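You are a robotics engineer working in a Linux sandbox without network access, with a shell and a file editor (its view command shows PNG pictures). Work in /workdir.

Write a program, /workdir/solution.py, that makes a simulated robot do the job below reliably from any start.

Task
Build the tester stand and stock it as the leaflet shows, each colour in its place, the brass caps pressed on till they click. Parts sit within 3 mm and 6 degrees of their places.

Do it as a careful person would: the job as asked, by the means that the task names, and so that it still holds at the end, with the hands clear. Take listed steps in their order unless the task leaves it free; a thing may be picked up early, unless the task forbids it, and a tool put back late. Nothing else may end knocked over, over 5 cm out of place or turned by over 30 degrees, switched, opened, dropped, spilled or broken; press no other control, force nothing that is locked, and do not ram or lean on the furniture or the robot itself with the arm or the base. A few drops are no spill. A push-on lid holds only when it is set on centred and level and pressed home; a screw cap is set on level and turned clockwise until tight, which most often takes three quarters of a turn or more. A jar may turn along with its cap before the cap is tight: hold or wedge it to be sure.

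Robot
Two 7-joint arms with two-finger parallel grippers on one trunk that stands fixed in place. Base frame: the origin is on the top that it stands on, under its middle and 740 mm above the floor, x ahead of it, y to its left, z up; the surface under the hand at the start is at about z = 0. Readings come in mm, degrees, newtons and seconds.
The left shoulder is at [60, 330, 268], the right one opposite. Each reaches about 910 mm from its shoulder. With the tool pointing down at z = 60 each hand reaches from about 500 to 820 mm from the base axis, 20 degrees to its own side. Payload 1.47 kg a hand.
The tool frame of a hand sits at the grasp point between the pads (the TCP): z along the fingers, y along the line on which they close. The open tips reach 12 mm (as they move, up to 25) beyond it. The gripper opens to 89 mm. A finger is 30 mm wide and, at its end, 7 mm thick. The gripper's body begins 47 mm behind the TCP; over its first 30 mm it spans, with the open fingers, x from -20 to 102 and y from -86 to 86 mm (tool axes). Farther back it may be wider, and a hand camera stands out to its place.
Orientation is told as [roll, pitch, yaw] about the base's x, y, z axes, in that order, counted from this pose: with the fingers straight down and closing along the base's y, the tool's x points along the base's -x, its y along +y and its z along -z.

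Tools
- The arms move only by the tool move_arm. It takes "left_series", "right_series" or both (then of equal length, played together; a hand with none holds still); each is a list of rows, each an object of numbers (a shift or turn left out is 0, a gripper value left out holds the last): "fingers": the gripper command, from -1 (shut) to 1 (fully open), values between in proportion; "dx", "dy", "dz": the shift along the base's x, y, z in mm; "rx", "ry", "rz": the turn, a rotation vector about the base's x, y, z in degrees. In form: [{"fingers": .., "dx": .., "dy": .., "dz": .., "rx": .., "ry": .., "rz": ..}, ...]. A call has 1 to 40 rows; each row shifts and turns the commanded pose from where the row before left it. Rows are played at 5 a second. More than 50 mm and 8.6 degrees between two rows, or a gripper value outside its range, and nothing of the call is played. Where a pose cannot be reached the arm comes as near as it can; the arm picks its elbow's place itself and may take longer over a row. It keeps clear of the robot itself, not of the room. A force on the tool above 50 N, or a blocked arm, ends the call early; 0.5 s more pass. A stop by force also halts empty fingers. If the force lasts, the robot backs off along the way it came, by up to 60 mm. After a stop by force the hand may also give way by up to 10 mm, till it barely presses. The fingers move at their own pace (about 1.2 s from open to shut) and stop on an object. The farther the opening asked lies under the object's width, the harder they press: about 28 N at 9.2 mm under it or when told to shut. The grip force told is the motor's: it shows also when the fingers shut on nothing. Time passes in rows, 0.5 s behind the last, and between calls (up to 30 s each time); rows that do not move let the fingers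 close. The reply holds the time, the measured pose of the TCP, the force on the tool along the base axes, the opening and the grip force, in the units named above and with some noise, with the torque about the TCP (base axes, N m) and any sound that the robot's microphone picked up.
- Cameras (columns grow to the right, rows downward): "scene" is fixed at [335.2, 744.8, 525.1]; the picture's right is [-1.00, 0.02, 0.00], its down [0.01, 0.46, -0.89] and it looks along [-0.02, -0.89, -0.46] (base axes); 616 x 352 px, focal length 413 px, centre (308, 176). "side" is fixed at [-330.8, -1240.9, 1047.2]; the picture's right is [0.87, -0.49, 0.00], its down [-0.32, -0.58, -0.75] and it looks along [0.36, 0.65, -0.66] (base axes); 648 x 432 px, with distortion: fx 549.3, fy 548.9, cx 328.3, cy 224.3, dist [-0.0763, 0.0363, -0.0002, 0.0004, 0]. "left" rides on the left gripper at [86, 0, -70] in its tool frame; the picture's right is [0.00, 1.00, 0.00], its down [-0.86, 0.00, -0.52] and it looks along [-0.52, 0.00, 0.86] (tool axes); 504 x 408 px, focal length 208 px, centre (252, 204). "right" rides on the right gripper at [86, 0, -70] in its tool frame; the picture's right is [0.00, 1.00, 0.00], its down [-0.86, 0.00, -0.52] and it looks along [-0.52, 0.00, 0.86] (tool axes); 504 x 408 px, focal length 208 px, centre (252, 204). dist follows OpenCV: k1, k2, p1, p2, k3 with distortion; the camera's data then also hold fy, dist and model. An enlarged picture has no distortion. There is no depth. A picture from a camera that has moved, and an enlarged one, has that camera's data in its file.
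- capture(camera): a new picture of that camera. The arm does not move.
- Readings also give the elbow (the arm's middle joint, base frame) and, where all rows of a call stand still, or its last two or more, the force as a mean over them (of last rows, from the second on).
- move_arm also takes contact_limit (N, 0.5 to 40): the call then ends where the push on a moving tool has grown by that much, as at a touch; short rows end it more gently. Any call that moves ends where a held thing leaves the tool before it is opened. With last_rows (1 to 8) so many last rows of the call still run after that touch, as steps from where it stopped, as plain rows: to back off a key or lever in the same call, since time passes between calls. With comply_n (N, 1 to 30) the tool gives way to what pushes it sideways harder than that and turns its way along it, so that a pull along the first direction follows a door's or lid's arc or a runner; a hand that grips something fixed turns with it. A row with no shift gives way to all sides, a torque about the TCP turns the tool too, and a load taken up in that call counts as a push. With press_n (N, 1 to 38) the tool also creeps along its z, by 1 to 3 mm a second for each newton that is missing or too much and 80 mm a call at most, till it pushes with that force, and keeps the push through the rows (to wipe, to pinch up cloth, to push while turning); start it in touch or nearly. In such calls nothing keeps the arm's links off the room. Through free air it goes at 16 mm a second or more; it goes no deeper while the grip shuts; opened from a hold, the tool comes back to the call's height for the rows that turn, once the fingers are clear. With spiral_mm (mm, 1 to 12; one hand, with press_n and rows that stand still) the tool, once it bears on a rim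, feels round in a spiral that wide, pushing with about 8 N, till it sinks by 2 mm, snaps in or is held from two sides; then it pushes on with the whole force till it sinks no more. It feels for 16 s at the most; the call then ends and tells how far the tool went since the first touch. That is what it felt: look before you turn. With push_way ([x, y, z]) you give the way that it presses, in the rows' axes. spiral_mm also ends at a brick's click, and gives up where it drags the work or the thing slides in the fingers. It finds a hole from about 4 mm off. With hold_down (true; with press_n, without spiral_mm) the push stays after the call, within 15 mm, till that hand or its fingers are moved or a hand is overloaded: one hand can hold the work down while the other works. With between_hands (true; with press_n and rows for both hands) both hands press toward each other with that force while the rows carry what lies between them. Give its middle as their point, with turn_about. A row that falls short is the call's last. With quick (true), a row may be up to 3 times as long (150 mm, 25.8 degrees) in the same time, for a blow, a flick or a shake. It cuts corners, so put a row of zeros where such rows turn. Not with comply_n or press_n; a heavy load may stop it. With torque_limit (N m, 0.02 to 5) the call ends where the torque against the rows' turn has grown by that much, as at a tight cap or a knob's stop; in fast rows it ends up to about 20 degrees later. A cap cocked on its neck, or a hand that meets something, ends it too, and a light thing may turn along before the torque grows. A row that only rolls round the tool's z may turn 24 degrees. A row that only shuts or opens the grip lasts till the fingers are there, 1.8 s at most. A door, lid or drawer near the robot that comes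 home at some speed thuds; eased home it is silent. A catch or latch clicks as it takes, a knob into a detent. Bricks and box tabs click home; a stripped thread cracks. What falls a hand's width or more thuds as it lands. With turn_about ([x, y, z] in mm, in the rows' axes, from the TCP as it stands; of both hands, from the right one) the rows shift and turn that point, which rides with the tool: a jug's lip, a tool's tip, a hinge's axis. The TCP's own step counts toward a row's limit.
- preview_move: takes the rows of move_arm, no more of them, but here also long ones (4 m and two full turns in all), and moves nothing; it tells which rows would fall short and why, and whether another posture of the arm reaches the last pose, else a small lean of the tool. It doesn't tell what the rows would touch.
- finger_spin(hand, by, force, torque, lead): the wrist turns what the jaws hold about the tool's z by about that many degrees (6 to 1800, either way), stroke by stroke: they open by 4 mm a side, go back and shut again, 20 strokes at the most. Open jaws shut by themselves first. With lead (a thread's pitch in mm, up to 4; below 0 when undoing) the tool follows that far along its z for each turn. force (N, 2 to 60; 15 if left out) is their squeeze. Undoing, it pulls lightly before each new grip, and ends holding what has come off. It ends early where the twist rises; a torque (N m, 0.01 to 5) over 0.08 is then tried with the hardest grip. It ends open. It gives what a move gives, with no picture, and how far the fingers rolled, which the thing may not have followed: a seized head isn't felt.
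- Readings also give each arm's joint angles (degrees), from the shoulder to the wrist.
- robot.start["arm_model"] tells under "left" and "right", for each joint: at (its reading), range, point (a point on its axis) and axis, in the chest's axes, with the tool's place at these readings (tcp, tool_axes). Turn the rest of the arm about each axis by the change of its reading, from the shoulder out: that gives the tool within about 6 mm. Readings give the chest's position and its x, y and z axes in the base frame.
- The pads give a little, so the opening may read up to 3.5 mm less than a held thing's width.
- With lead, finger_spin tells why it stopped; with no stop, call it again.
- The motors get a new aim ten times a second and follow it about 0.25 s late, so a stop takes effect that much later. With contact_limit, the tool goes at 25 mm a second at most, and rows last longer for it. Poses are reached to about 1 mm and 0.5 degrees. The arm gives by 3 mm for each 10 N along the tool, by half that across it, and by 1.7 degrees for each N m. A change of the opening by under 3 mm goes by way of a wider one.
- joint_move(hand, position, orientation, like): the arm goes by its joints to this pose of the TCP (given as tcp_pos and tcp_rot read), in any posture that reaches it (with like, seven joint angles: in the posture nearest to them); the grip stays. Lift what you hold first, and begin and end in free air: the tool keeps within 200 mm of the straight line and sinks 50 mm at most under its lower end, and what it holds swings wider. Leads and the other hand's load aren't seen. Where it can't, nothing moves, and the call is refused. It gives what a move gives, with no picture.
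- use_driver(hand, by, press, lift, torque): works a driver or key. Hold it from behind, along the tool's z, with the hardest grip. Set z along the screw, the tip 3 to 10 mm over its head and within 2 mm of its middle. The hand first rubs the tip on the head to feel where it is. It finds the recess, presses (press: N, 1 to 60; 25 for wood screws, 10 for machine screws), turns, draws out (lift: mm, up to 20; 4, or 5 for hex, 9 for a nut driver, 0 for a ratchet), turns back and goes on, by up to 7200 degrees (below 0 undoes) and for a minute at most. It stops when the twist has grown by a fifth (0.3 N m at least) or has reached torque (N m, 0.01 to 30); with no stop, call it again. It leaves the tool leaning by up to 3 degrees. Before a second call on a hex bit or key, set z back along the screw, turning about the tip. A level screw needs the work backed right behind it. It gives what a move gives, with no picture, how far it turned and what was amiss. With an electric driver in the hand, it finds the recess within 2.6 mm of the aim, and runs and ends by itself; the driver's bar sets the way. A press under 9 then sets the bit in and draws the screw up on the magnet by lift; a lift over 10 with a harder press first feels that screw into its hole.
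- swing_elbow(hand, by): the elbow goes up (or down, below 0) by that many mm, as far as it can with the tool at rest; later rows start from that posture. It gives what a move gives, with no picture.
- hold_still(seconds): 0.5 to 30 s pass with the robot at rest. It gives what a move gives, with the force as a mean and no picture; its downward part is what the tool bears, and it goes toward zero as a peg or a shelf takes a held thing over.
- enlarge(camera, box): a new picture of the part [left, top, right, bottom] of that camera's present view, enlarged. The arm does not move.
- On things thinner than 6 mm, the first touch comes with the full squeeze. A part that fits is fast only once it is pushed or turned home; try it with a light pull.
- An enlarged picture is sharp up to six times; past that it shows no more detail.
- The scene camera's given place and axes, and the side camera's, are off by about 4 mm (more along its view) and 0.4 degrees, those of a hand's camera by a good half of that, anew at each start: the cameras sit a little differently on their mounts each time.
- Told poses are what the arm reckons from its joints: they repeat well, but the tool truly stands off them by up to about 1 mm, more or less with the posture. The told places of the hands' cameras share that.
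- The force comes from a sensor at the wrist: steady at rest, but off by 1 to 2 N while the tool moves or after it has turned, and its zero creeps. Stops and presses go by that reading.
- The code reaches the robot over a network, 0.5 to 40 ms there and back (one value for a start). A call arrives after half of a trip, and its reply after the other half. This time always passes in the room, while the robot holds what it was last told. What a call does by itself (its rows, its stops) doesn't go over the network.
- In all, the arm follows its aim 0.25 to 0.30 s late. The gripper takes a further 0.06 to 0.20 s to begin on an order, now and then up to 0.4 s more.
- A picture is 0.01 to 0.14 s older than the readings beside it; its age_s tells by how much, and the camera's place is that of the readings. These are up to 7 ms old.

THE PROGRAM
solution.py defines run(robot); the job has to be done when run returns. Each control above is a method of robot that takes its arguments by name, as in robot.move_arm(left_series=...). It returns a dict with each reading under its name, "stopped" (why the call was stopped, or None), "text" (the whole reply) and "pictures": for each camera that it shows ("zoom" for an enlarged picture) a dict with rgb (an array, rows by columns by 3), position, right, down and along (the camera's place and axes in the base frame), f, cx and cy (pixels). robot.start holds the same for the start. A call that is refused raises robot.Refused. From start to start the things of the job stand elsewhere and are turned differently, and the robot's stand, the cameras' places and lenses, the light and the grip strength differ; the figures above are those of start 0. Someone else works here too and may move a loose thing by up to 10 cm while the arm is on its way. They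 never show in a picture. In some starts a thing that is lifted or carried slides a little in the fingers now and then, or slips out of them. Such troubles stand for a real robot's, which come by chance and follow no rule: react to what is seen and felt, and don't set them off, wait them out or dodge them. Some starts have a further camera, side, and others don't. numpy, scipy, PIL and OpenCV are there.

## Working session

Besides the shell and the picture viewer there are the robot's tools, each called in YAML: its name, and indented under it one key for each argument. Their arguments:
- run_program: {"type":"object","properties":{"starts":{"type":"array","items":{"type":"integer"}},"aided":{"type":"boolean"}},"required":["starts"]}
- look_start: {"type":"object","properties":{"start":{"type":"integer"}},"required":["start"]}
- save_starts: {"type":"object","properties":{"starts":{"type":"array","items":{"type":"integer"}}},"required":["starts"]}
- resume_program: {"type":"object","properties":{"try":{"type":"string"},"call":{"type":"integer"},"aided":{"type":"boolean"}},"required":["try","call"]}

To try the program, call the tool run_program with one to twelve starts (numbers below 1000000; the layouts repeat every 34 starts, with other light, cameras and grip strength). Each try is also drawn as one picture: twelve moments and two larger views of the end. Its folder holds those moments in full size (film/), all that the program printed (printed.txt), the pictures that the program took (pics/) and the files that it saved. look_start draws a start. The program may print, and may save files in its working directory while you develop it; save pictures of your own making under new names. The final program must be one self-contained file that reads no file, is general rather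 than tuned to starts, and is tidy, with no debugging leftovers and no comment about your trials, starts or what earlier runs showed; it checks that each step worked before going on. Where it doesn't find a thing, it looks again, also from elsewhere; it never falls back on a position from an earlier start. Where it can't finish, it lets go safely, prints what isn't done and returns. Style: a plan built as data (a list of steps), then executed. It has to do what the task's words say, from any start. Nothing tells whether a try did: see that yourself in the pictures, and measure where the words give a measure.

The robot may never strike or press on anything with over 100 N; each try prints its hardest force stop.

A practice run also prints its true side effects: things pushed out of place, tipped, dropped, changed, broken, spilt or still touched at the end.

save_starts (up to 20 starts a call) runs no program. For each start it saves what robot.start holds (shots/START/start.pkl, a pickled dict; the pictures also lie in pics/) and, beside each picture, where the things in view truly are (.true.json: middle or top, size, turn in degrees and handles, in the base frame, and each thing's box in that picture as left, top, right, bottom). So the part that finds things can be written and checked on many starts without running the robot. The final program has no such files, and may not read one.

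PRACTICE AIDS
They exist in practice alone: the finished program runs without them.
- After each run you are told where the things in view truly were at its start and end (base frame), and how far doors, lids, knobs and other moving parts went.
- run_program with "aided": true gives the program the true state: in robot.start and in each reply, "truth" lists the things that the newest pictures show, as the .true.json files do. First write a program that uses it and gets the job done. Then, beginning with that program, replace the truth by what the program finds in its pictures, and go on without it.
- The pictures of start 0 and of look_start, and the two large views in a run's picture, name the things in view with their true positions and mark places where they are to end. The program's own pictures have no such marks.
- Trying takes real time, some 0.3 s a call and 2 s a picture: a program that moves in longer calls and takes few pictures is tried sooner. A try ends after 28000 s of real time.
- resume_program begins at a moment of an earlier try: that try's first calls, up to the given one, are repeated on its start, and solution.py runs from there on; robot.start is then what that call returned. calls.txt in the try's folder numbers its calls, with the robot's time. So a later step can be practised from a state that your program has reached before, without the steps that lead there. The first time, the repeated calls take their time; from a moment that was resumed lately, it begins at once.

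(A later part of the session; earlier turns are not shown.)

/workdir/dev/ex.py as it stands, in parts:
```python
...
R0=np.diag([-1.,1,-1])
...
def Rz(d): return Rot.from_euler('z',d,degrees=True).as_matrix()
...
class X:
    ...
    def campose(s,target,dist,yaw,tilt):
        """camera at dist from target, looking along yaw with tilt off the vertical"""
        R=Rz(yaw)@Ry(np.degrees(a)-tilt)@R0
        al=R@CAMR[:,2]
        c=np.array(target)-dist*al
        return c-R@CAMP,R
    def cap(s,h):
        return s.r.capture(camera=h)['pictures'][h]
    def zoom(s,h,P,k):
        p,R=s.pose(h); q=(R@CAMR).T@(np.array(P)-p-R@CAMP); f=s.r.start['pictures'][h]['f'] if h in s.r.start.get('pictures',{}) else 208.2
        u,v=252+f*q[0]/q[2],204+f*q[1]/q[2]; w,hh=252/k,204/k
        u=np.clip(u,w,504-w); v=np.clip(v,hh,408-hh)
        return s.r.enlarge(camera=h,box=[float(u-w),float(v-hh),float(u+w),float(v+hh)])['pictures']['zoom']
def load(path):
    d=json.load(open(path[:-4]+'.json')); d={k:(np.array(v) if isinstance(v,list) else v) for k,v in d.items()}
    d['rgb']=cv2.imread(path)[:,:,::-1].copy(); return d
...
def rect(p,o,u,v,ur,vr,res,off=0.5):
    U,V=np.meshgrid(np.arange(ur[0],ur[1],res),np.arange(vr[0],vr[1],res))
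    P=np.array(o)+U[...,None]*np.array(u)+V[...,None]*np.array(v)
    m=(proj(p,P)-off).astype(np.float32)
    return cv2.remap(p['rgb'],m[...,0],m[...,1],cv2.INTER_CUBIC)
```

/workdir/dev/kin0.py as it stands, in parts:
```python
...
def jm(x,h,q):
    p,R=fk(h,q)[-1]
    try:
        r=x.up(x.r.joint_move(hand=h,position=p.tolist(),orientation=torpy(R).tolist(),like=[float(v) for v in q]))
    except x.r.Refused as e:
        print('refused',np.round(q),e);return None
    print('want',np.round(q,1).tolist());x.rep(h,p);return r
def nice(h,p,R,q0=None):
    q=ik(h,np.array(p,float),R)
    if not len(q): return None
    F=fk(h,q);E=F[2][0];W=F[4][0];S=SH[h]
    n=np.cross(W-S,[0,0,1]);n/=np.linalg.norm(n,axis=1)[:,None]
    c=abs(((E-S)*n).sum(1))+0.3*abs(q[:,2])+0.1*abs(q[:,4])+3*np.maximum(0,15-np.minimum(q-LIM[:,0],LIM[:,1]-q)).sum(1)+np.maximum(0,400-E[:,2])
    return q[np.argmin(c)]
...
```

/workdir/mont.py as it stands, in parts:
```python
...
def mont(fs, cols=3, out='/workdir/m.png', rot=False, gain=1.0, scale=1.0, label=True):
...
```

run_program:
  starts: [1]

```text
start 1: the program ran to its end; ended at 26 s after 29 calls; force stops 0; side effects: none; picture: runs/007_start1/film.png
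truly, at the start (base frame, mm): tester stand base middle [280.0, -220.0, 13.0], turned -90.0 degrees; shelf cheek middle [240.0, -495.0, 49.0], turned -90.0 degrees; forked post middle [460.0, -495.0, 120.0], turned -90.0 degrees; shelf cheek middle [325.0, -495.0, 49.0], turned -90.0 degrees; forked post middle [460.0, -440.0, 120.0], turned -90.0 degrees; bottle shelf middle [402.0, -681.0, 16.0], turned 14.0 degrees; header sign middle [345.0, -550.0, 35.0], turned 0.0 degrees; purple serum tester middle [117.0, 65.0, 48.0], turned -59.0 degrees; purple cream tester middle [142.0, -38.0, 20.0], turned 125.0 degrees; purple name plate middle [335.0, -437.0, 26.0], turned -90.0 degrees; pink serum tester middle [330.0, 288.0, 48.0], turned -73.0 degrees; pink cream tester middle [406.0, -26.0, 29.0], turned -19.0 degrees; pink name plate middle [225.0, -437.0, 26.0], turned -90.0 degrees; green serum tester middle [66.0, -88.0, 48.0], turned 1.0 degrees; green cream tester middle [347.0, 157.0, 29.0], turned -104.0 degrees; green name plate middle [390.0, -437.0, 26.0], turned -90.0 degrees
truly, at the end (base frame, mm): tester stand base middle [280.0, -220.0, 13.0], turned -90.0 degrees; shelf cheek middle [240.0, -495.0, 49.0], turned -90.0 degrees; forked post middle [460.0, -495.0, 120.0], turned -90.0 degrees; shelf cheek middle [325.0, -495.0, 49.0], turned -90.0 degrees; forked post middle [460.0, -440.0, 120.0], turned -90.0 degrees; bottle shelf middle [402.0, -681.0, 16.0], turned 14.0 degrees; header sign middle [345.0, -550.0, 35.0], turned 0.0 degrees; purple serum tester middle [117.0, 65.0, 48.0], turned -59.0 degrees; purple cream tester middle [142.0, -38.0, 20.0], turned 125.0 degrees; purple name plate middle [335.0, -437.0, 26.0], turned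 -90.0 degrees; pink serum tester middle [330.0, 288.0, 48.0], turned -73.0 degrees; pink cream tester middle [406.0, -26.0, 29.0], turned -19.0 degrees; pink name plate middle [225.0, -437.0, 26.0], turned -90.0 degrees; green serum tester middle [66.0, -88.0, 48.0], turned 1.0 degrees; green cream tester middle [347.0, 157.0, 29.0], turned -104.0 degrees; green name plate middle [390.0, -437.0, 26.0], turned -90.0 degrees
want [14.8, -24.9, -0.8, 112.6, -0.3, 92.3, -166.0]
left t 2.2 pos [390.3, 248.7, 399.9] rot [0.0, 0.1, -0.2] F [-0.2, -0.1, -0.4] T [0.03, -0.03, -0.01] w 88.7 0.0 q [16.5, -24.7, -2.0, 112.4, -0.8, 92.4, -165.5] stop None err 1.3
want [19.1, -28.0, -1.3, 126.5, -0.6, 81.4, 108.0]
right t 4.5 pos [379.3, -229.4, 330.2] rot [-0.1, 0.0, 90.2] F [0.2, -0.6, -0.3] T [0.08, 0.04, 0.04] w 88.7 0.0 q [19.2, -28.1, -1.3, 126.6, -0.6, 81.4, 107.9] stop None err 0.9
want [4.7, -30.3, 2.2, 126.5, 60.5, 81.2, 88.0]
left t 11.0 pos [379.9, 85.7, 457.3] rot [0.1, -58.8, -89.9] F [-0.6, 0.8, 0.3] T [-0.02, -0.06, 0.04] w 88.7 0.0 q [4.1, -30.5, 2.7, 126.6, 60.6, 81.3, 88.0] stop None err 0.2
right t 13.9 pos [381.2, -230.1, 329.6] rot [0.0, -0.1, -179.9] F [-0.2, 0.0, -0.1] T [-0.01, -0.01, 0.05] w 88.7 0.2 q [36.7, -28.8, -14.9, 126.2, -7.1, 82.0, 24.5] stop None err 1.3
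right t 14.7 pos [381.1, -230.1, 329.5] rot [0.0, -0.2, 179.9] F [0.0, -0.3, -0.1] T [0.02, 0.02, 0.05] w 88.7 0.0 q [36.6, -28.8, -14.8, 126.3, -7.1, 82.0, 24.7] stop None 
right t 15.5 pos [379.9, -230.1, 330.5] rot [0.0, 0.3, 179.9] F [0.2, -0.5, -0.2] T [0.05, 0.04, 0.05] w 88.7 0.1 q [36.5, -29.4, -14.5, 126.7, -7.3, 81.7, 25.0] stop None err 0.5
right t 17.1 pos [379.9, -230.1, 330.3] rot [0.0, 0.3, 179.9] F [0.2, -0.5, -0.1] T [0.05, 0.05, 0.05] w 40.0 0.1 q [36.5, -29.4, -14.5, 126.7, -7.3, 81.7, 25.0] stop None 
right t 17.9 pos [380.1, -230.1, 330.2] rot [0.0, -0.2, 179.9] F [-0.1, -0.5, -0.1] T [0.05, 0.01, 0.06] w 40.0 0.0 q [36.6, -29.0, -14.7, 126.3, -7.1, 82.1, 24.8] stop None err 0.2
right t 19.3 pos [380.1, -230.1, 330.2] rot [0.0, -0.2, 179.9] F [0.1, -0.4, -0.2] T [0.03, 0.03, 0.05] w 0.0 22.5 q [36.6, -29.0, -14.7, 126.3, -7.1, 82.1, 24.8] stop None 
right t 22.3 pos [380.3, -229.7, 330.0] rot [0.1, 0.0, 90.2] F [0.2, 0.2, -0.2] T [-0.05, 0.05, 0.04] w 0.0 21.8 q [17.6, -27.8, -0.2, 126.4, -0.1, 81.5, 107.2] stop None err 0.4
right t 23.1 pos [380.2, -230.0, 330.1] rot [0.1, 0.0, 90.3] F [0.3, -0.3, 0.0] T [0.03, 0.06, 0.04] w 0.0 21.7 q [17.6, -27.8, -0.3, 126.4, -0.1, 81.5, 107.1] stop None 
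right t 23.9 pos [380.2, -230.1, 330.1] rot [0.1, 0.0, 89.8] F [0.2, -0.4, -0.1] T [0.05, 0.05, 0.04] w 0.0 21.9 q [17.5, -27.8, -0.2, 126.4, 0.0, 81.5, 107.6] stop None err 0.2
right t 25.9 pos [380.2, -230.1, 330.0] rot [0.1, 0.0, 89.8] F [0.2, -0.3, -0.1] T [0.02, 0.04, 0.04] w 88.4 0.1 q [17.5, -27.8, -0.2, 126.4, 0.0, 81.5, 107.6] stop None
```

```bash
cd /workdir; d=$(ls -d runs/* | tail -1); python3 mont.py -c 4 -g 1.3 -s 0.95 $(ls $d/pics/0[0-9][0-9]_*.png | grep -v 000_)
```

```text
(no output)
```

View /workdir/m.png

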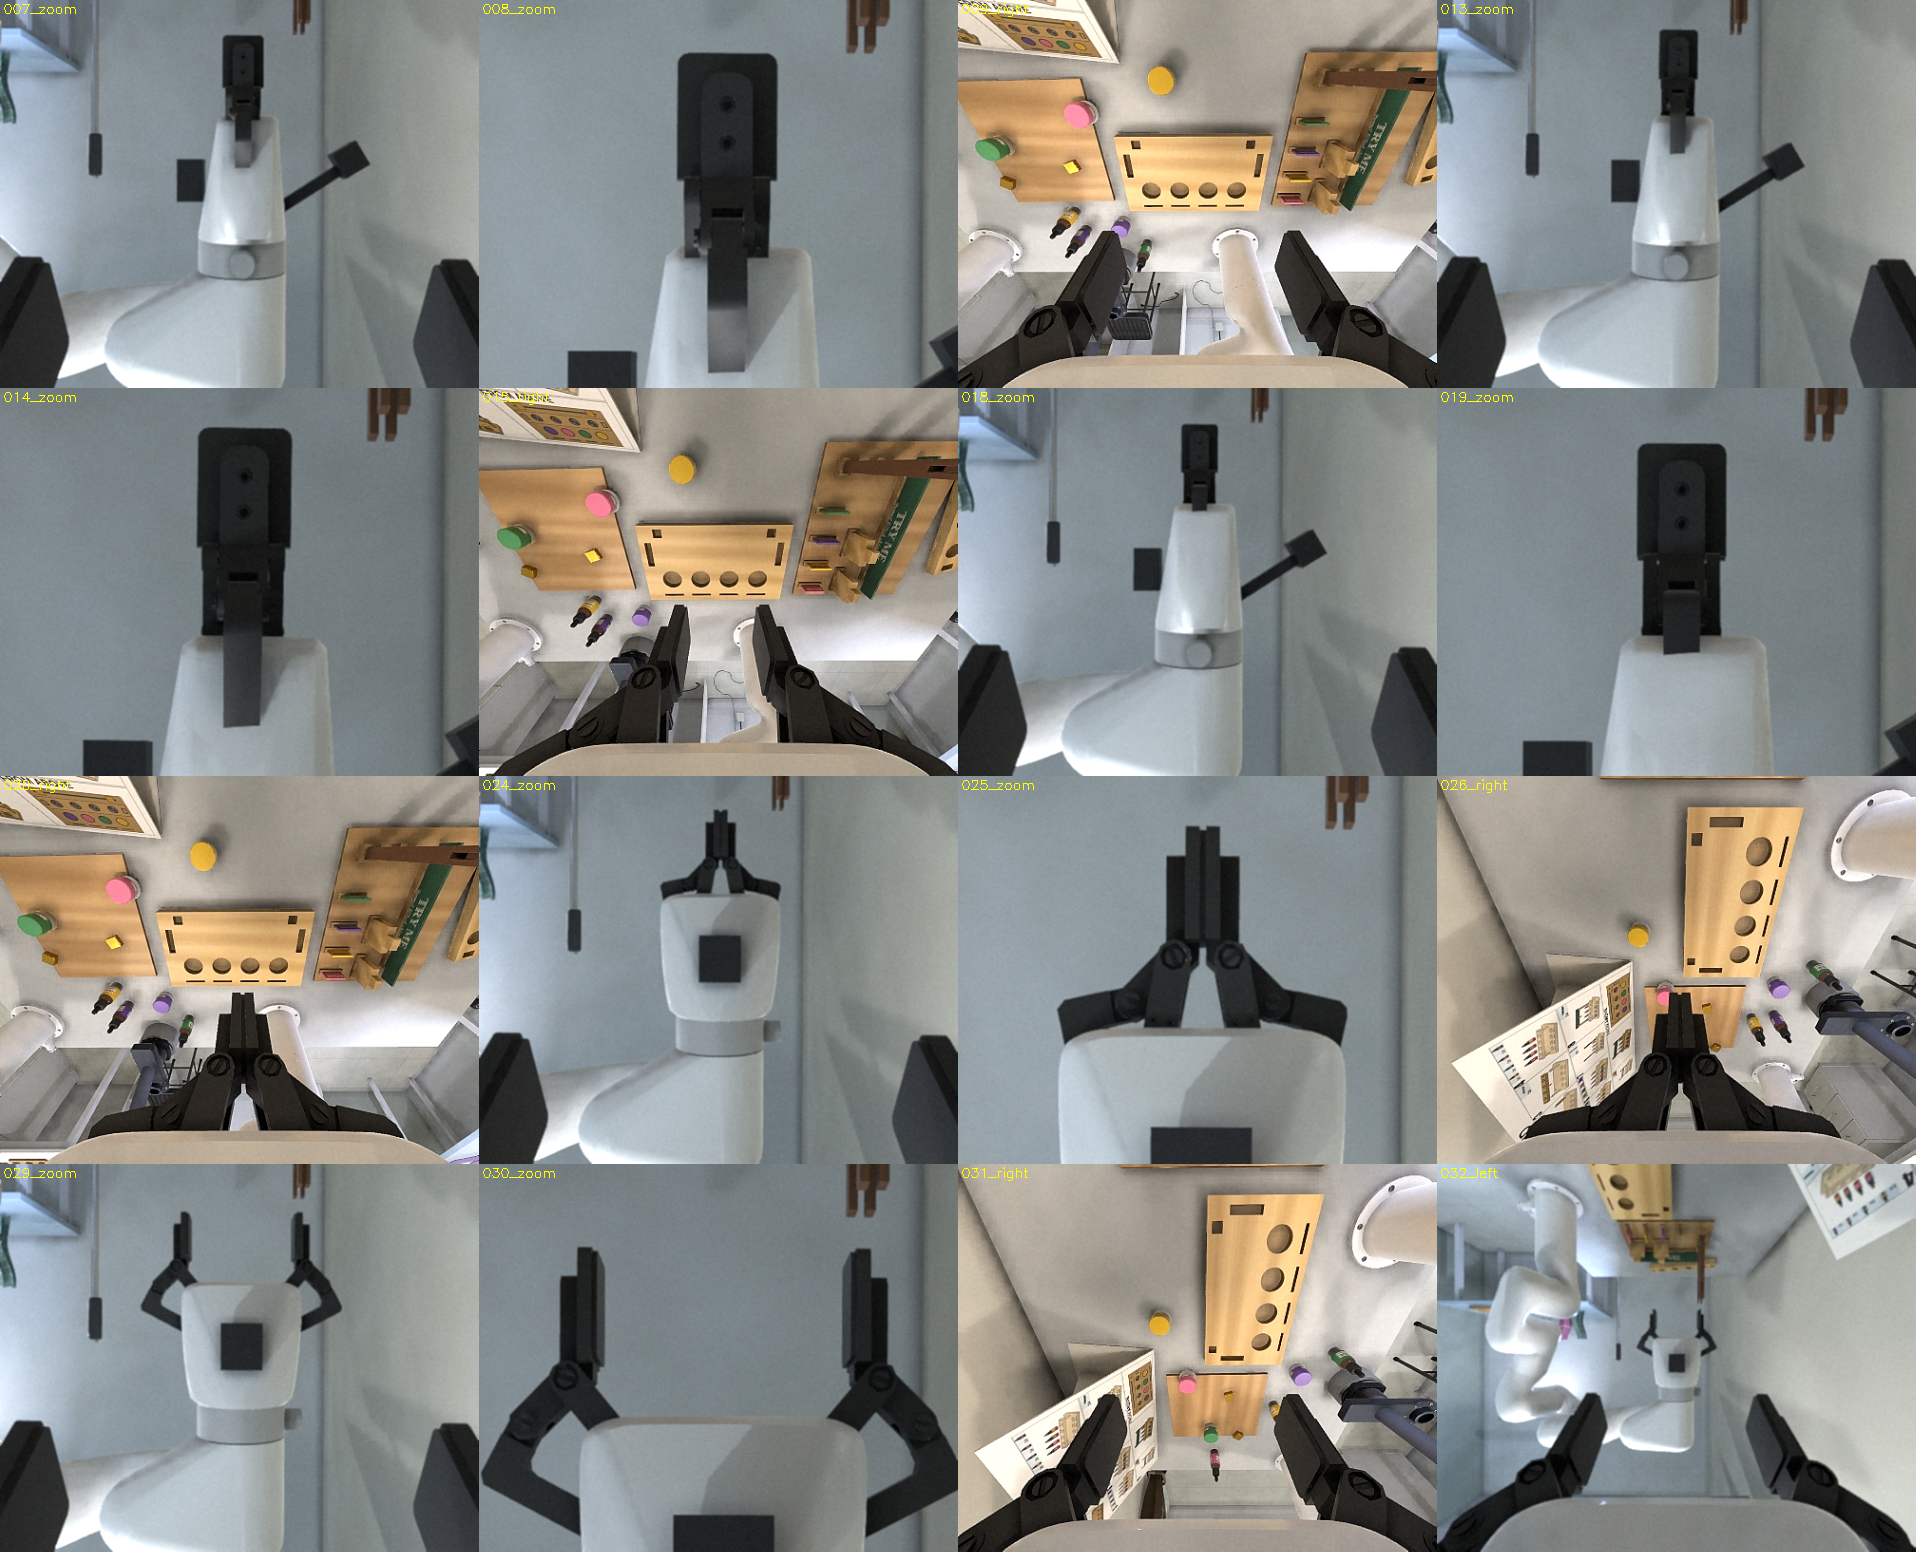

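```bash
cd /workdir; cat >> dev/ex.py <<'EOF'
def grid(p,o,u,v,ur,vr,res,step=10,gain=1.5):
    im=np.clip(rect(p,o,u,v,ur,vr,res)*gain,0,255).astype(np.uint8)[:,:,::-1].copy(); ov=im.copy()
    for a in np.arange(np.ceil(ur[0]/step)*step,ur[1],step):
        k=int(round((a-ur[0])/res)); cv2.line(ov,(k,0),(k,im.shape[0]),(0,0,255) if a%(5*step)==0 else (255,255,0),1)
    for a in np.arange(np.ceil(vr[0]/step)*step,vr[1],step):
        k=int(round((a-vr[0])/res)); cv2.line(ov,(0,k),(im.shape[1],k),(0,0,255) if a%(5*step)==0 else (255,255,0),1)
    im=cv2.addWeighted(im,.7,ov,.3,0)
    for a in np.arange(np.ceil(ur[0]/step/2)*step*2,ur[1],2*step): cv2.putText(im,'%g'%a,(int((a-ur[0])/res)-8,10),0,.35,(0,255,255),1)
    for a in np.arange(np.ceil(vr[0]/step/2)*step*2,vr[1],2*step): cv2.putText(im,'%g'%a,(0,int((a-vr[0])/res)+3),0,.35,(0,255,255),1)
    return im
EOF
python3 - <<'EOF'
import sys; sys.path.insert(0,'dev')
from ex import *
from mont import mont
D='runs/007_start1/pics/'
T=[380,-230,330]
ims=[grid(load(D+'018_zoom.png'),T,[1,0,0],[0,0,-1],(-150,120),(-260,40),.5),
grid(load(D+'024_zoom.png'),T,[1,0,0],[0,0,-1],(-150,120),(-260,40),.5),
grid(load(D+'029_zoom.png'),T,[1,0,0],[0,0,-1],(-150,120),(-260,40),.5),
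grid(load(D+'019_zoom.png'),T,[1,0,0],[0,0,-1],(-55,55),(-80,40),.2,5),
grid(load(D+'025_zoom.png'),T,[1,0,0],[0,0,-1],(-55,55),(-80,40),.2,5),
grid(load(D+'030_zoom.png'),T,[1,0,0],[0,0,-1],(-20,90),(-80,40),.2,5)]
mont(ims)
EOF
```

```text
(no output)
```

View /workdir/m.png

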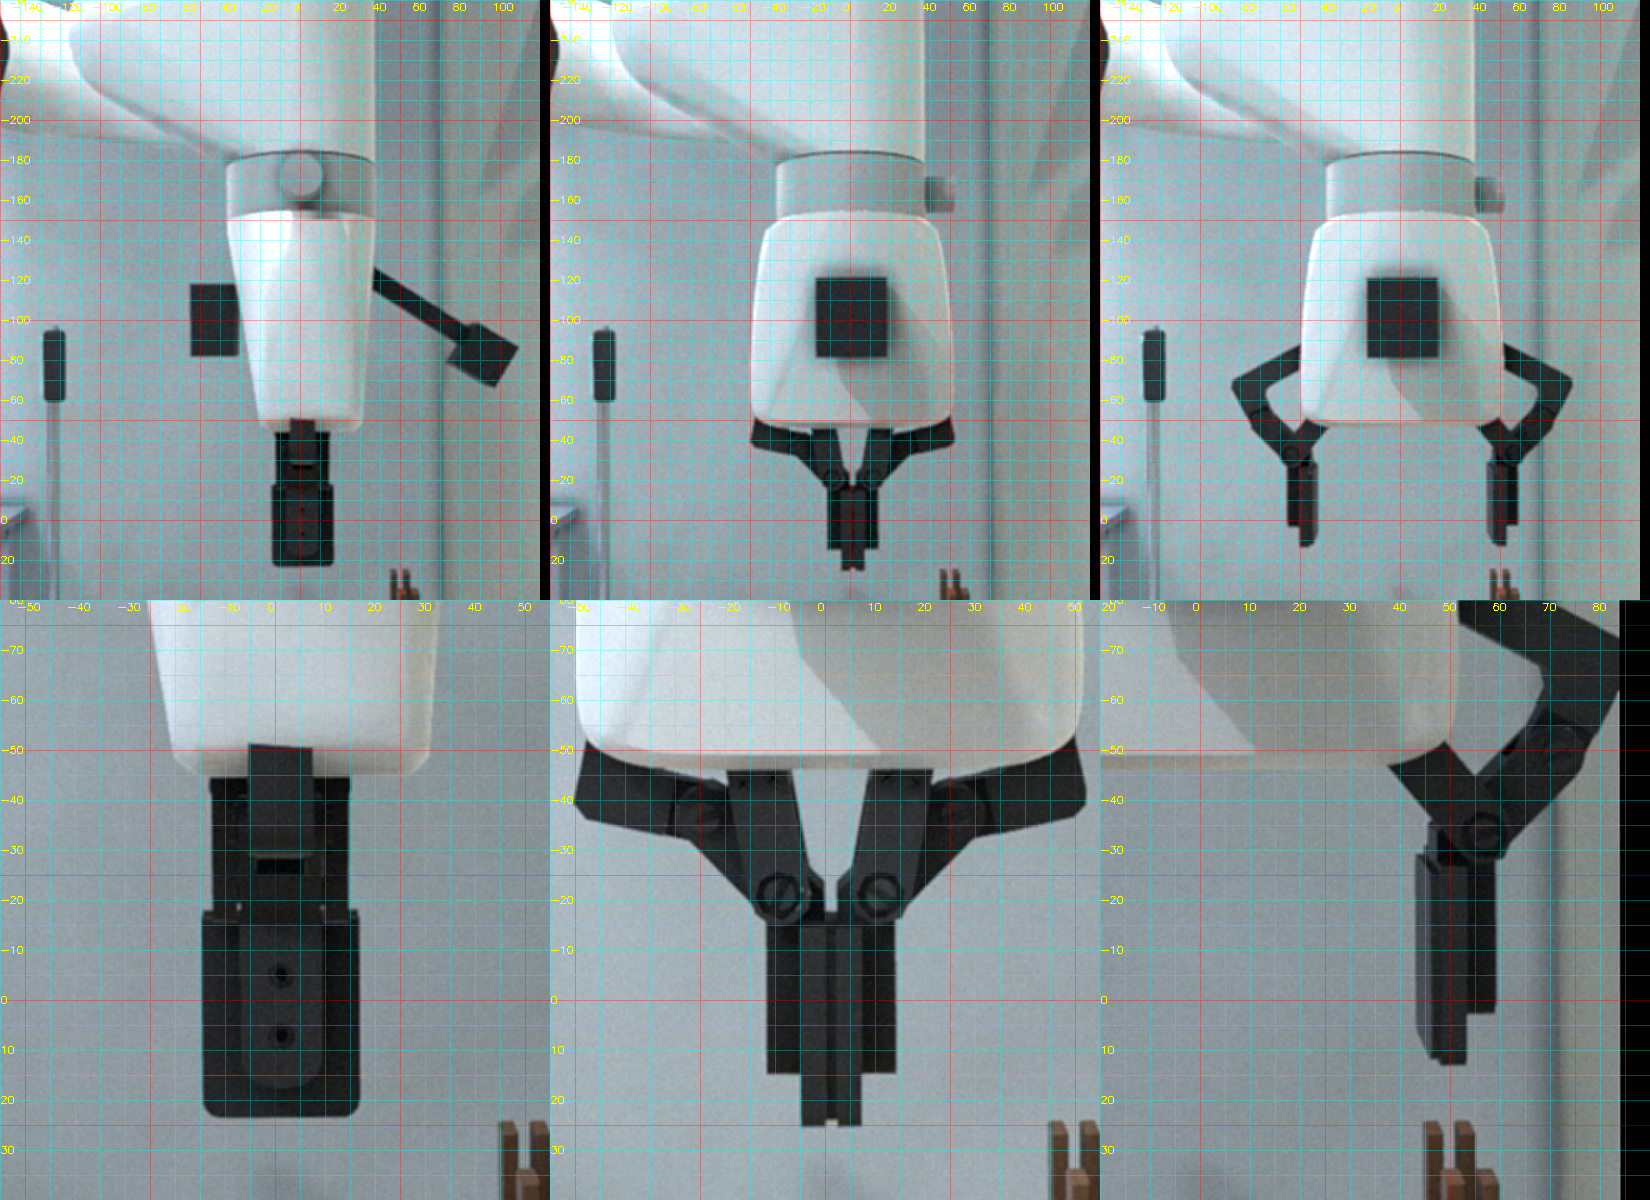

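```bash
cd /workdir; cat > solution.py <<'EOF'
import sys,time; sys.path.insert(0,'/workdir/dev')
from kin0 import *
def run(robot):
    x=X(robot)
    jm(x,'left',nice('left',[390,250,400],R0))
    h='right'
    jm(x,h,nice(h,[380,-230,380],Rz(180)@R0))
    def view(T,d,yaw,tilt,hh=h):
        p,R=x.campose(T,d,yaw,tilt); jm(x,hh,nice(hh,p,R))
    # from the +y side, flat
    view([340,-470,80],330,-90,65)
    x.cap(h)
    for P,k in [([240,-495,50],6),([325,-495,50],6),([460,-440,200],5),([460,-440,30],6),([345,-550,35],2.2),([240,-550,35],6),([450,-550,35],6)]:
        x.zoom(h,P,k)
    jm(x,h,nice(h,[450,-330,400],Rz(180)@R0))
    view([300,-470,30],330,180,45)
    x.cap(h)
    for P,k in [([240,-495,50],6),([390,-437,26],6),([460,-467,200],4)]:
        x.zoom(h,P,k)
    view([460,-467,231],200,180,5)
    x.zoom(h,[460,-467,231],4)
    view([402,-681,20],330,180,5)
    x.zoom(h,[402,-681,20],2)
    x.zoom(h,[402-110,-681-27,20],6)
    x.zoom(h,[402+110,-681+27,20],6)
    view([300,-480,20],330,180,5)
    x.zoom(h,[300,-480,20],2)
    x.zoom(h,[280,-465,20],5)
    view([220,120,20],250,0,40,'left')
    x.cap('left')
    for P,k in [([265,65,15],6),([117,65,48],4),([347,157,29],6)]:
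        x.zoom('left',P,k)
EOF
```

```text
(no output)
```

run_program:
  starts: [1]

```text
start 1: the program ran to its end; ended at 18 s after 31 calls; force stops 0; side effects: none; picture: runs/008_start1/film.png
truly, at the start (base frame, mm): tester stand base middle [280.0, -220.0, 13.0], turned -90.0 degrees; shelf cheek middle [240.0, -495.0, 49.0], turned -90.0 degrees; forked post middle [460.0, -495.0, 120.0], turned -90.0 degrees; shelf cheek middle [325.0, -495.0, 49.0], turned -90.0 degrees; forked post middle [460.0, -440.0, 120.0], turned -90.0 degrees; bottle shelf middle [402.0, -681.0, 16.0], turned 14.0 degrees; header sign middle [345.0, -550.0, 35.0], turned 0.0 degrees; purple serum tester middle [117.0, 65.0, 48.0], turned -59.0 degrees; purple cream tester middle [142.0, -38.0, 20.0], turned 125.0 degrees; purple name plate middle [335.0, -437.0, 26.0], turned -90.0 degrees; pink serum tester middle [330.0, 288.0, 48.0], turned -73.0 degrees; pink cream tester middle [406.0, -26.0, 29.0], turned -19.0 degrees; pink name plate middle [225.0, -437.0, 26.0], turned -90.0 degrees; green serum tester middle [66.0, -88.0, 48.0], turned 1.0 degrees; green cream tester middle [347.0, 157.0, 29.0], turned -104.0 degrees; green name plate middle [390.0, -437.0, 26.0], turned -90.0 degrees
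truly, at the end (base frame, mm): tester stand base middle [280.0, -220.0, 13.0], turned -90.0 degrees; shelf cheek middle [240.0, -495.0, 49.0], turned -90.0 degrees; forked post middle [460.0, -495.0, 120.0], turned -91.0 degrees; shelf cheek middle [325.0, -495.0, 49.0], turned -90.0 degrees; forked post middle [460.0, -440.0, 120.0], turned -90.0 degrees; bottle shelf middle [402.0, -681.0, 16.0], turned 14.0 degrees; header sign middle [345.0, -550.0, 35.0], turned 0.0 degrees; purple serum tester middle [117.0, 65.0, 48.0], turned -59.0 degrees; purple cream tester middle [142.0, -38.0, 20.0], turned 125.0 degrees; purple name plate middle [335.0, -437.0, 26.0], turned -90.0 degrees; pink serum tester middle [330.0, 288.0, 48.0], turned -73.0 degrees; pink cream tester middle [406.0, -26.0, 29.0], turned -19.0 degrees; pink name plate middle [225.0, -437.0, 26.0], turned -90.0 degrees; green serum tester middle [66.0, -88.0, 48.0], turned 1.0 degrees; green cream tester middle [347.0, 157.0, 29.0], turned -104.0 degrees; green name plate middle [390.0, -437.0, 26.0], turned -90.0 degrees
want [14.8, -24.9, -0.8, 112.6, -0.3, 92.3, -166.0]
left t 1.4 pos [390.3, 251.4, 400.6] rot [-0.3, -0.3, 0.1] F [-0.1, 0.1, 0.4] T [-0.01, -0.01, 0.0] w 88.7 0.0 q [16.1, -25.2, -2.1, 112.8, -0.6, 92.0, -165.7] stop None err 1.6
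want [19.2, -26.6, -1.3, 117.3, -0.6, 89.3, 18.0]
right t 4.5 pos [379.5, -229.9, 379.5] rot [0.1, 0.1, 180.0] F [0.1, -0.7, -0.4] T [0.08, 0.04, 0.05] w 88.7 0.1 q [18.8, -26.7, -1.0, 117.5, -0.5, 89.2, 17.9] stop None err 0.7
want [35.3, -22.9, -2.6, 144.7, -29.3, 79.9, -46.0]
right t 6.5 pos [339.4, -281.3, 208.7] rot [-0.1, -34.2, -89.7] F [0.1, 0.1, -0.3] T [-0.05, 0.03, 0.04] w 88.7 0.2 q [34.4, -22.8, -1.6, 144.8, -29.2, 79.7, -46.3] stop None err 0.8
want [-0.0, -15.4, 0.0, 104.6, 0.0, 90.8, 0.0]
right t 8.4 pos [450.4, -330.3, 400.0] rot [0.0, 0.0, 179.9] F [0.4, -0.4, -0.2] T [0.05, 0.06, 0.06] w 88.7 0.1 q [0.4, -15.3, -0.4, 104.5, -0.1, 90.9, 0.2] stop None err 0.5
want [-1.6, -2.4, -16.3, 119.8, -5.0, 75.8, -16.0]
right t 9.5 pos [437.4, -472.7, 227.7] rot [1.0, -12.6, 179.7] F [0.9, -2.1, 17.9] T [-0.4, -0.19, 0.13] w 84.0 0.0 q [-7.0, -3.1, -10.8, 118.9, -5.5, 76.0, -15.7] stop None err 12.8
want [-25.7, -34.9, 0.3, 140.2, 14.2, 51.7, -32.0]
right t 11.0 pos [430.7, -467.5, 329.5] rot [-0.1, 26.0, 179.9] F [0.2, -0.5, -0.3] T [0.03, 0.04, 0.06] w 88.7 0.1 q [-24.5, -34.9, -0.8, 140.2, 13.3, 51.7, -31.4] stop None err 0.6
want [-51.2, -9.2, -3.6, 129.5, 28.4, 47.6, -72.0]
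right t 13.3 pos [385.5, -679.9, 248.2] rot [0.1, 26.3, -180.0] F [0.1, -0.3, -0.2] T [0.01, 0.03, 0.05] w 88.7 0.0 q [-48.7, -9.3, -5.8, 129.7, 28.0, 47.2, -71.6] stop None err 1.6
want [-47.9, -62.6, -0.6, 165.1, 21.4, 61.2, -56.0]
right t 16.0 pos [283.0, -479.9, 248.2] rot [-0.2, 26.1, 179.8] F [0.2, -0.4, -0.1] T [0.01, 0.03, 0.06] w 88.7 0.2 q [-48.9, -62.4, 0.2, 164.9, 22.4, 61.5, -56.6] stop None err 0.7
want [73.1, -51.4, -0.1, 169.8, -10.0, 59.4, -102.0]
left t 18.1 pos [155.5, 119.5, 155.6] rot [-0.1, -9.0, 0.2] F [-0.1, 0.0, -0.2] T [0.01, 0.0, -0.02] w 88.7 0.0 q [73.1, -51.4, -0.1, 169.9, -10.0, 59.2, -101.8] stop None err 0.7
```

```bash
cd /workdir; d=$(ls -d runs/* | tail -1); python3 mont.py -r -c 5 -g 1.1 -s 0.78 $(ls $d/pics/0[0-9][0-9]_*.png | grep -v 000_)
```

```text
(no output)
```

View /workdir/m.png

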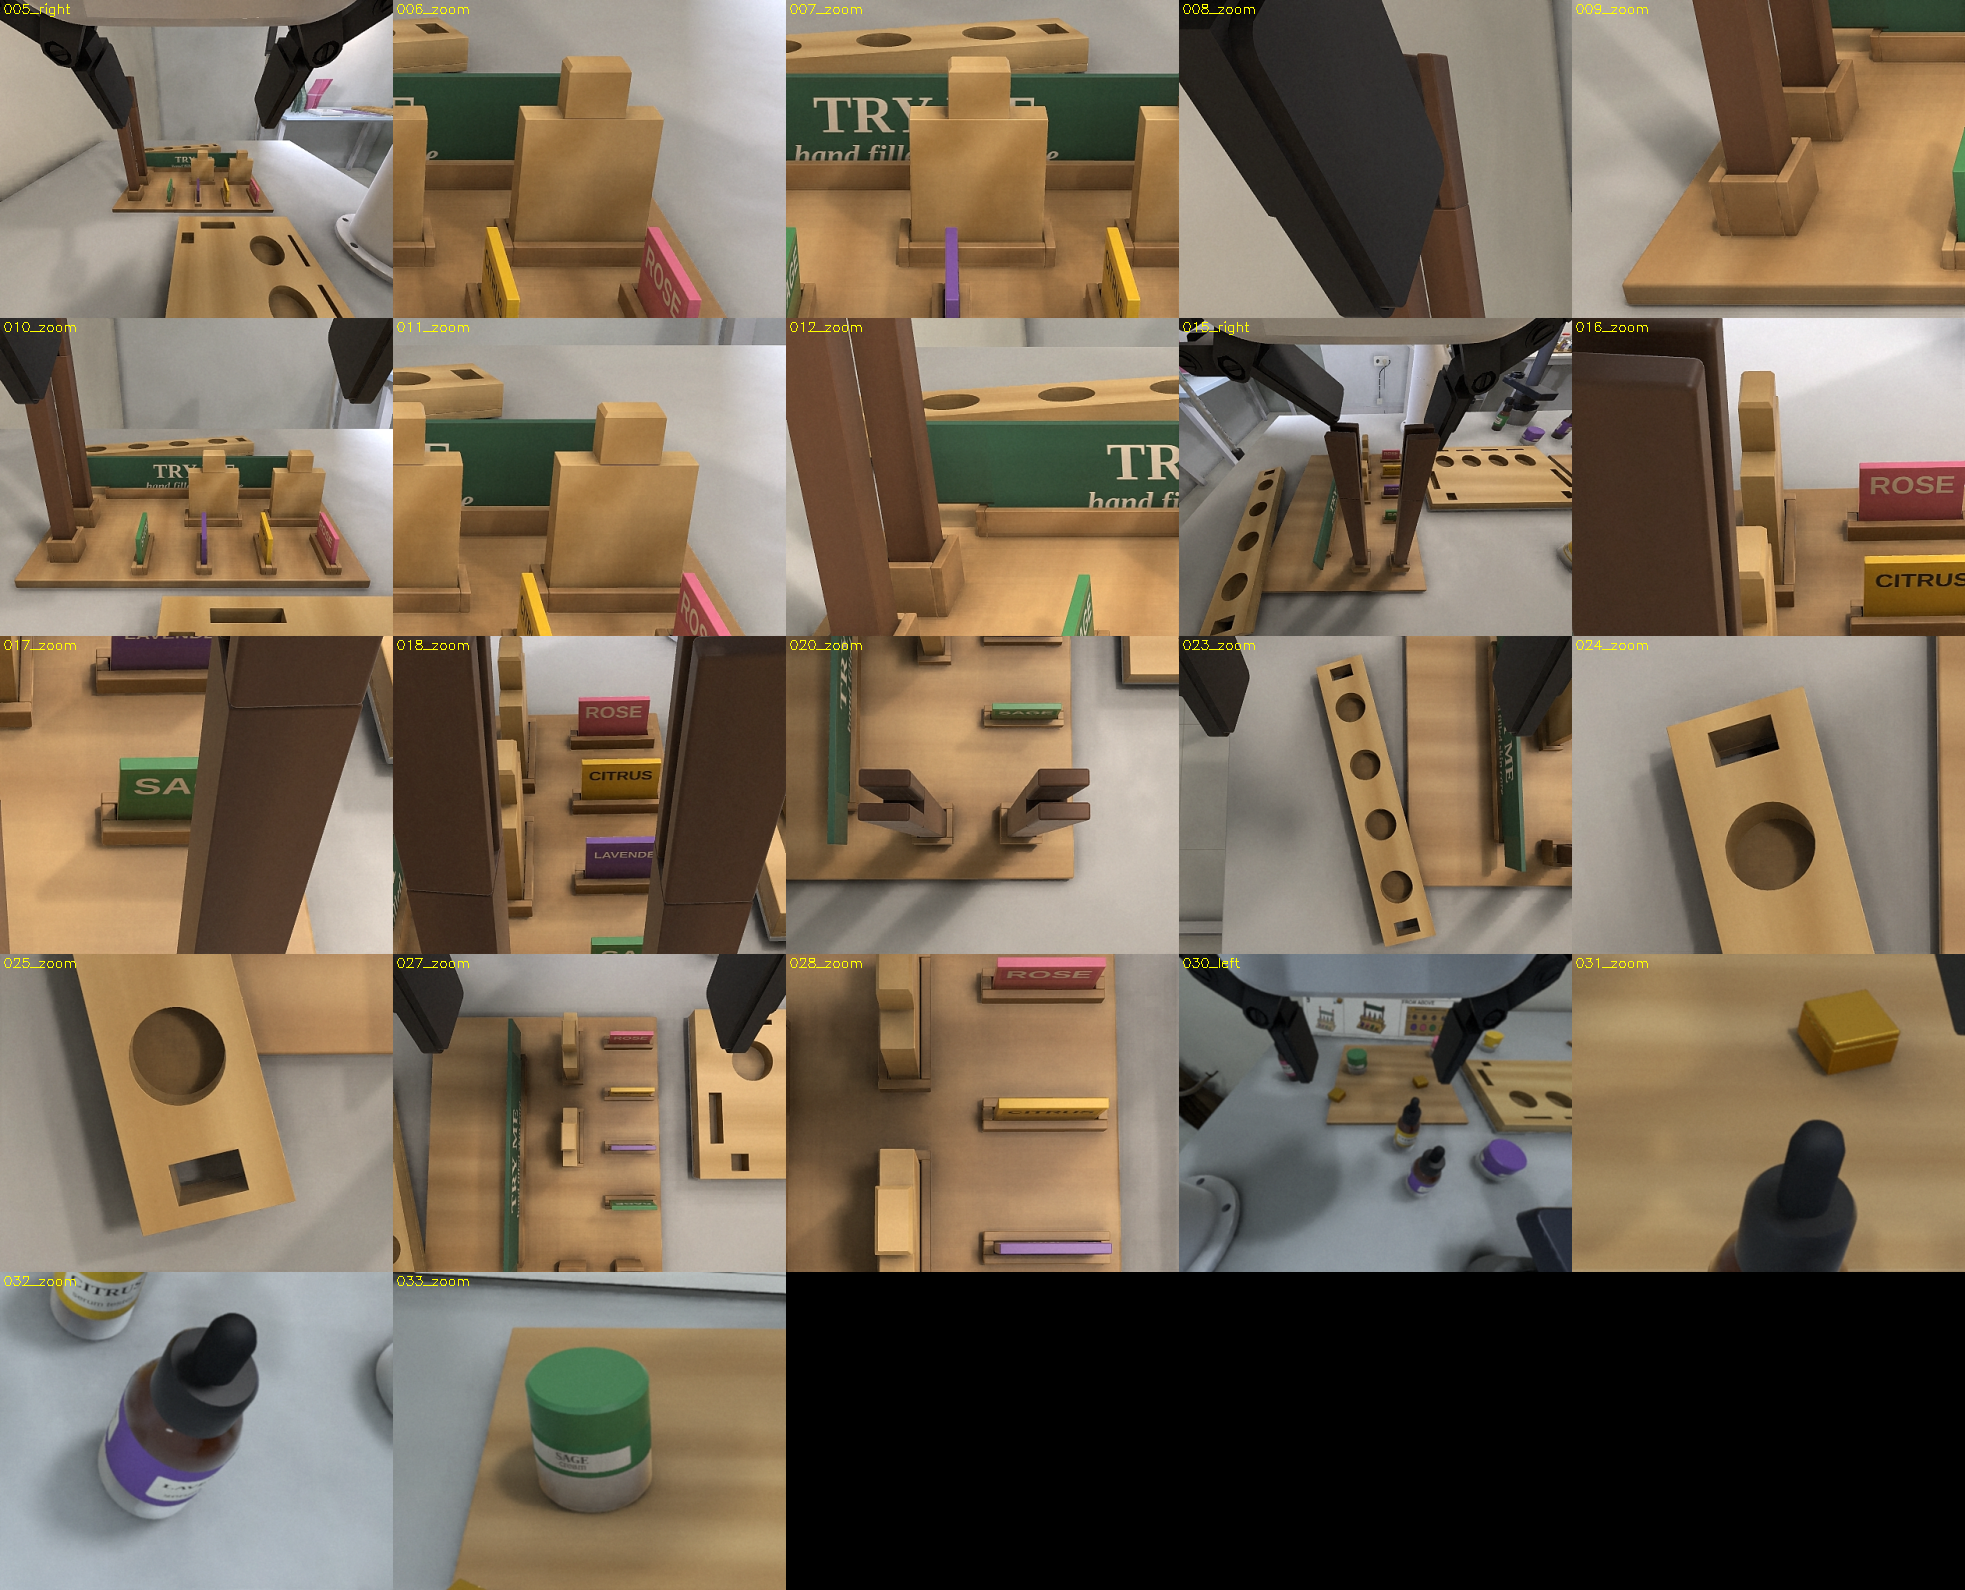

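```bash
cd /workdir; python3 - <<'EOF'
import sys; sys.path.insert(0,'dev')
from ex import *
from mont import mont
D='runs/008_start1/pics/'
c,s=np.cos(np.radians(14)),np.sin(np.radians(14))
ims=[grid(load(D+'007_zoom.png'),[325,-489,9],[1,0,0],[0,0,-1],(-45,45),(-90,5),.2,5,1),
grid(load(D+'020_zoom.png'),[460,-440,231],[1,0,0],[0,1,0],(-15,15),(-15,15),.07,2,1.6),
grid(load(D+'025_zoom.png'),[402+115*c,-681+115*s,35],[c,s,0],[-s,c,0],(-45,45),(-35,35),.2,5,1),
grid(load(D+'032_zoom.png'),[117,65,0],[0.8,0.6,0],[0,0,-1],(-45,45),(-100,5),.2,5,1.5),
grid(load(D+'033_zoom.png'),[347,157,49],[0,1,0],[1,0,0],(-35,35),(-45,35),.2,5,1.5),
grid(load(D+'031_zoom.png'),[287,55,23],[0,1,0],[1,0,0],(-25,25),(-25,25),.1,2,1.5)]
mont(ims)
EOF
```

```text
(no output)
```

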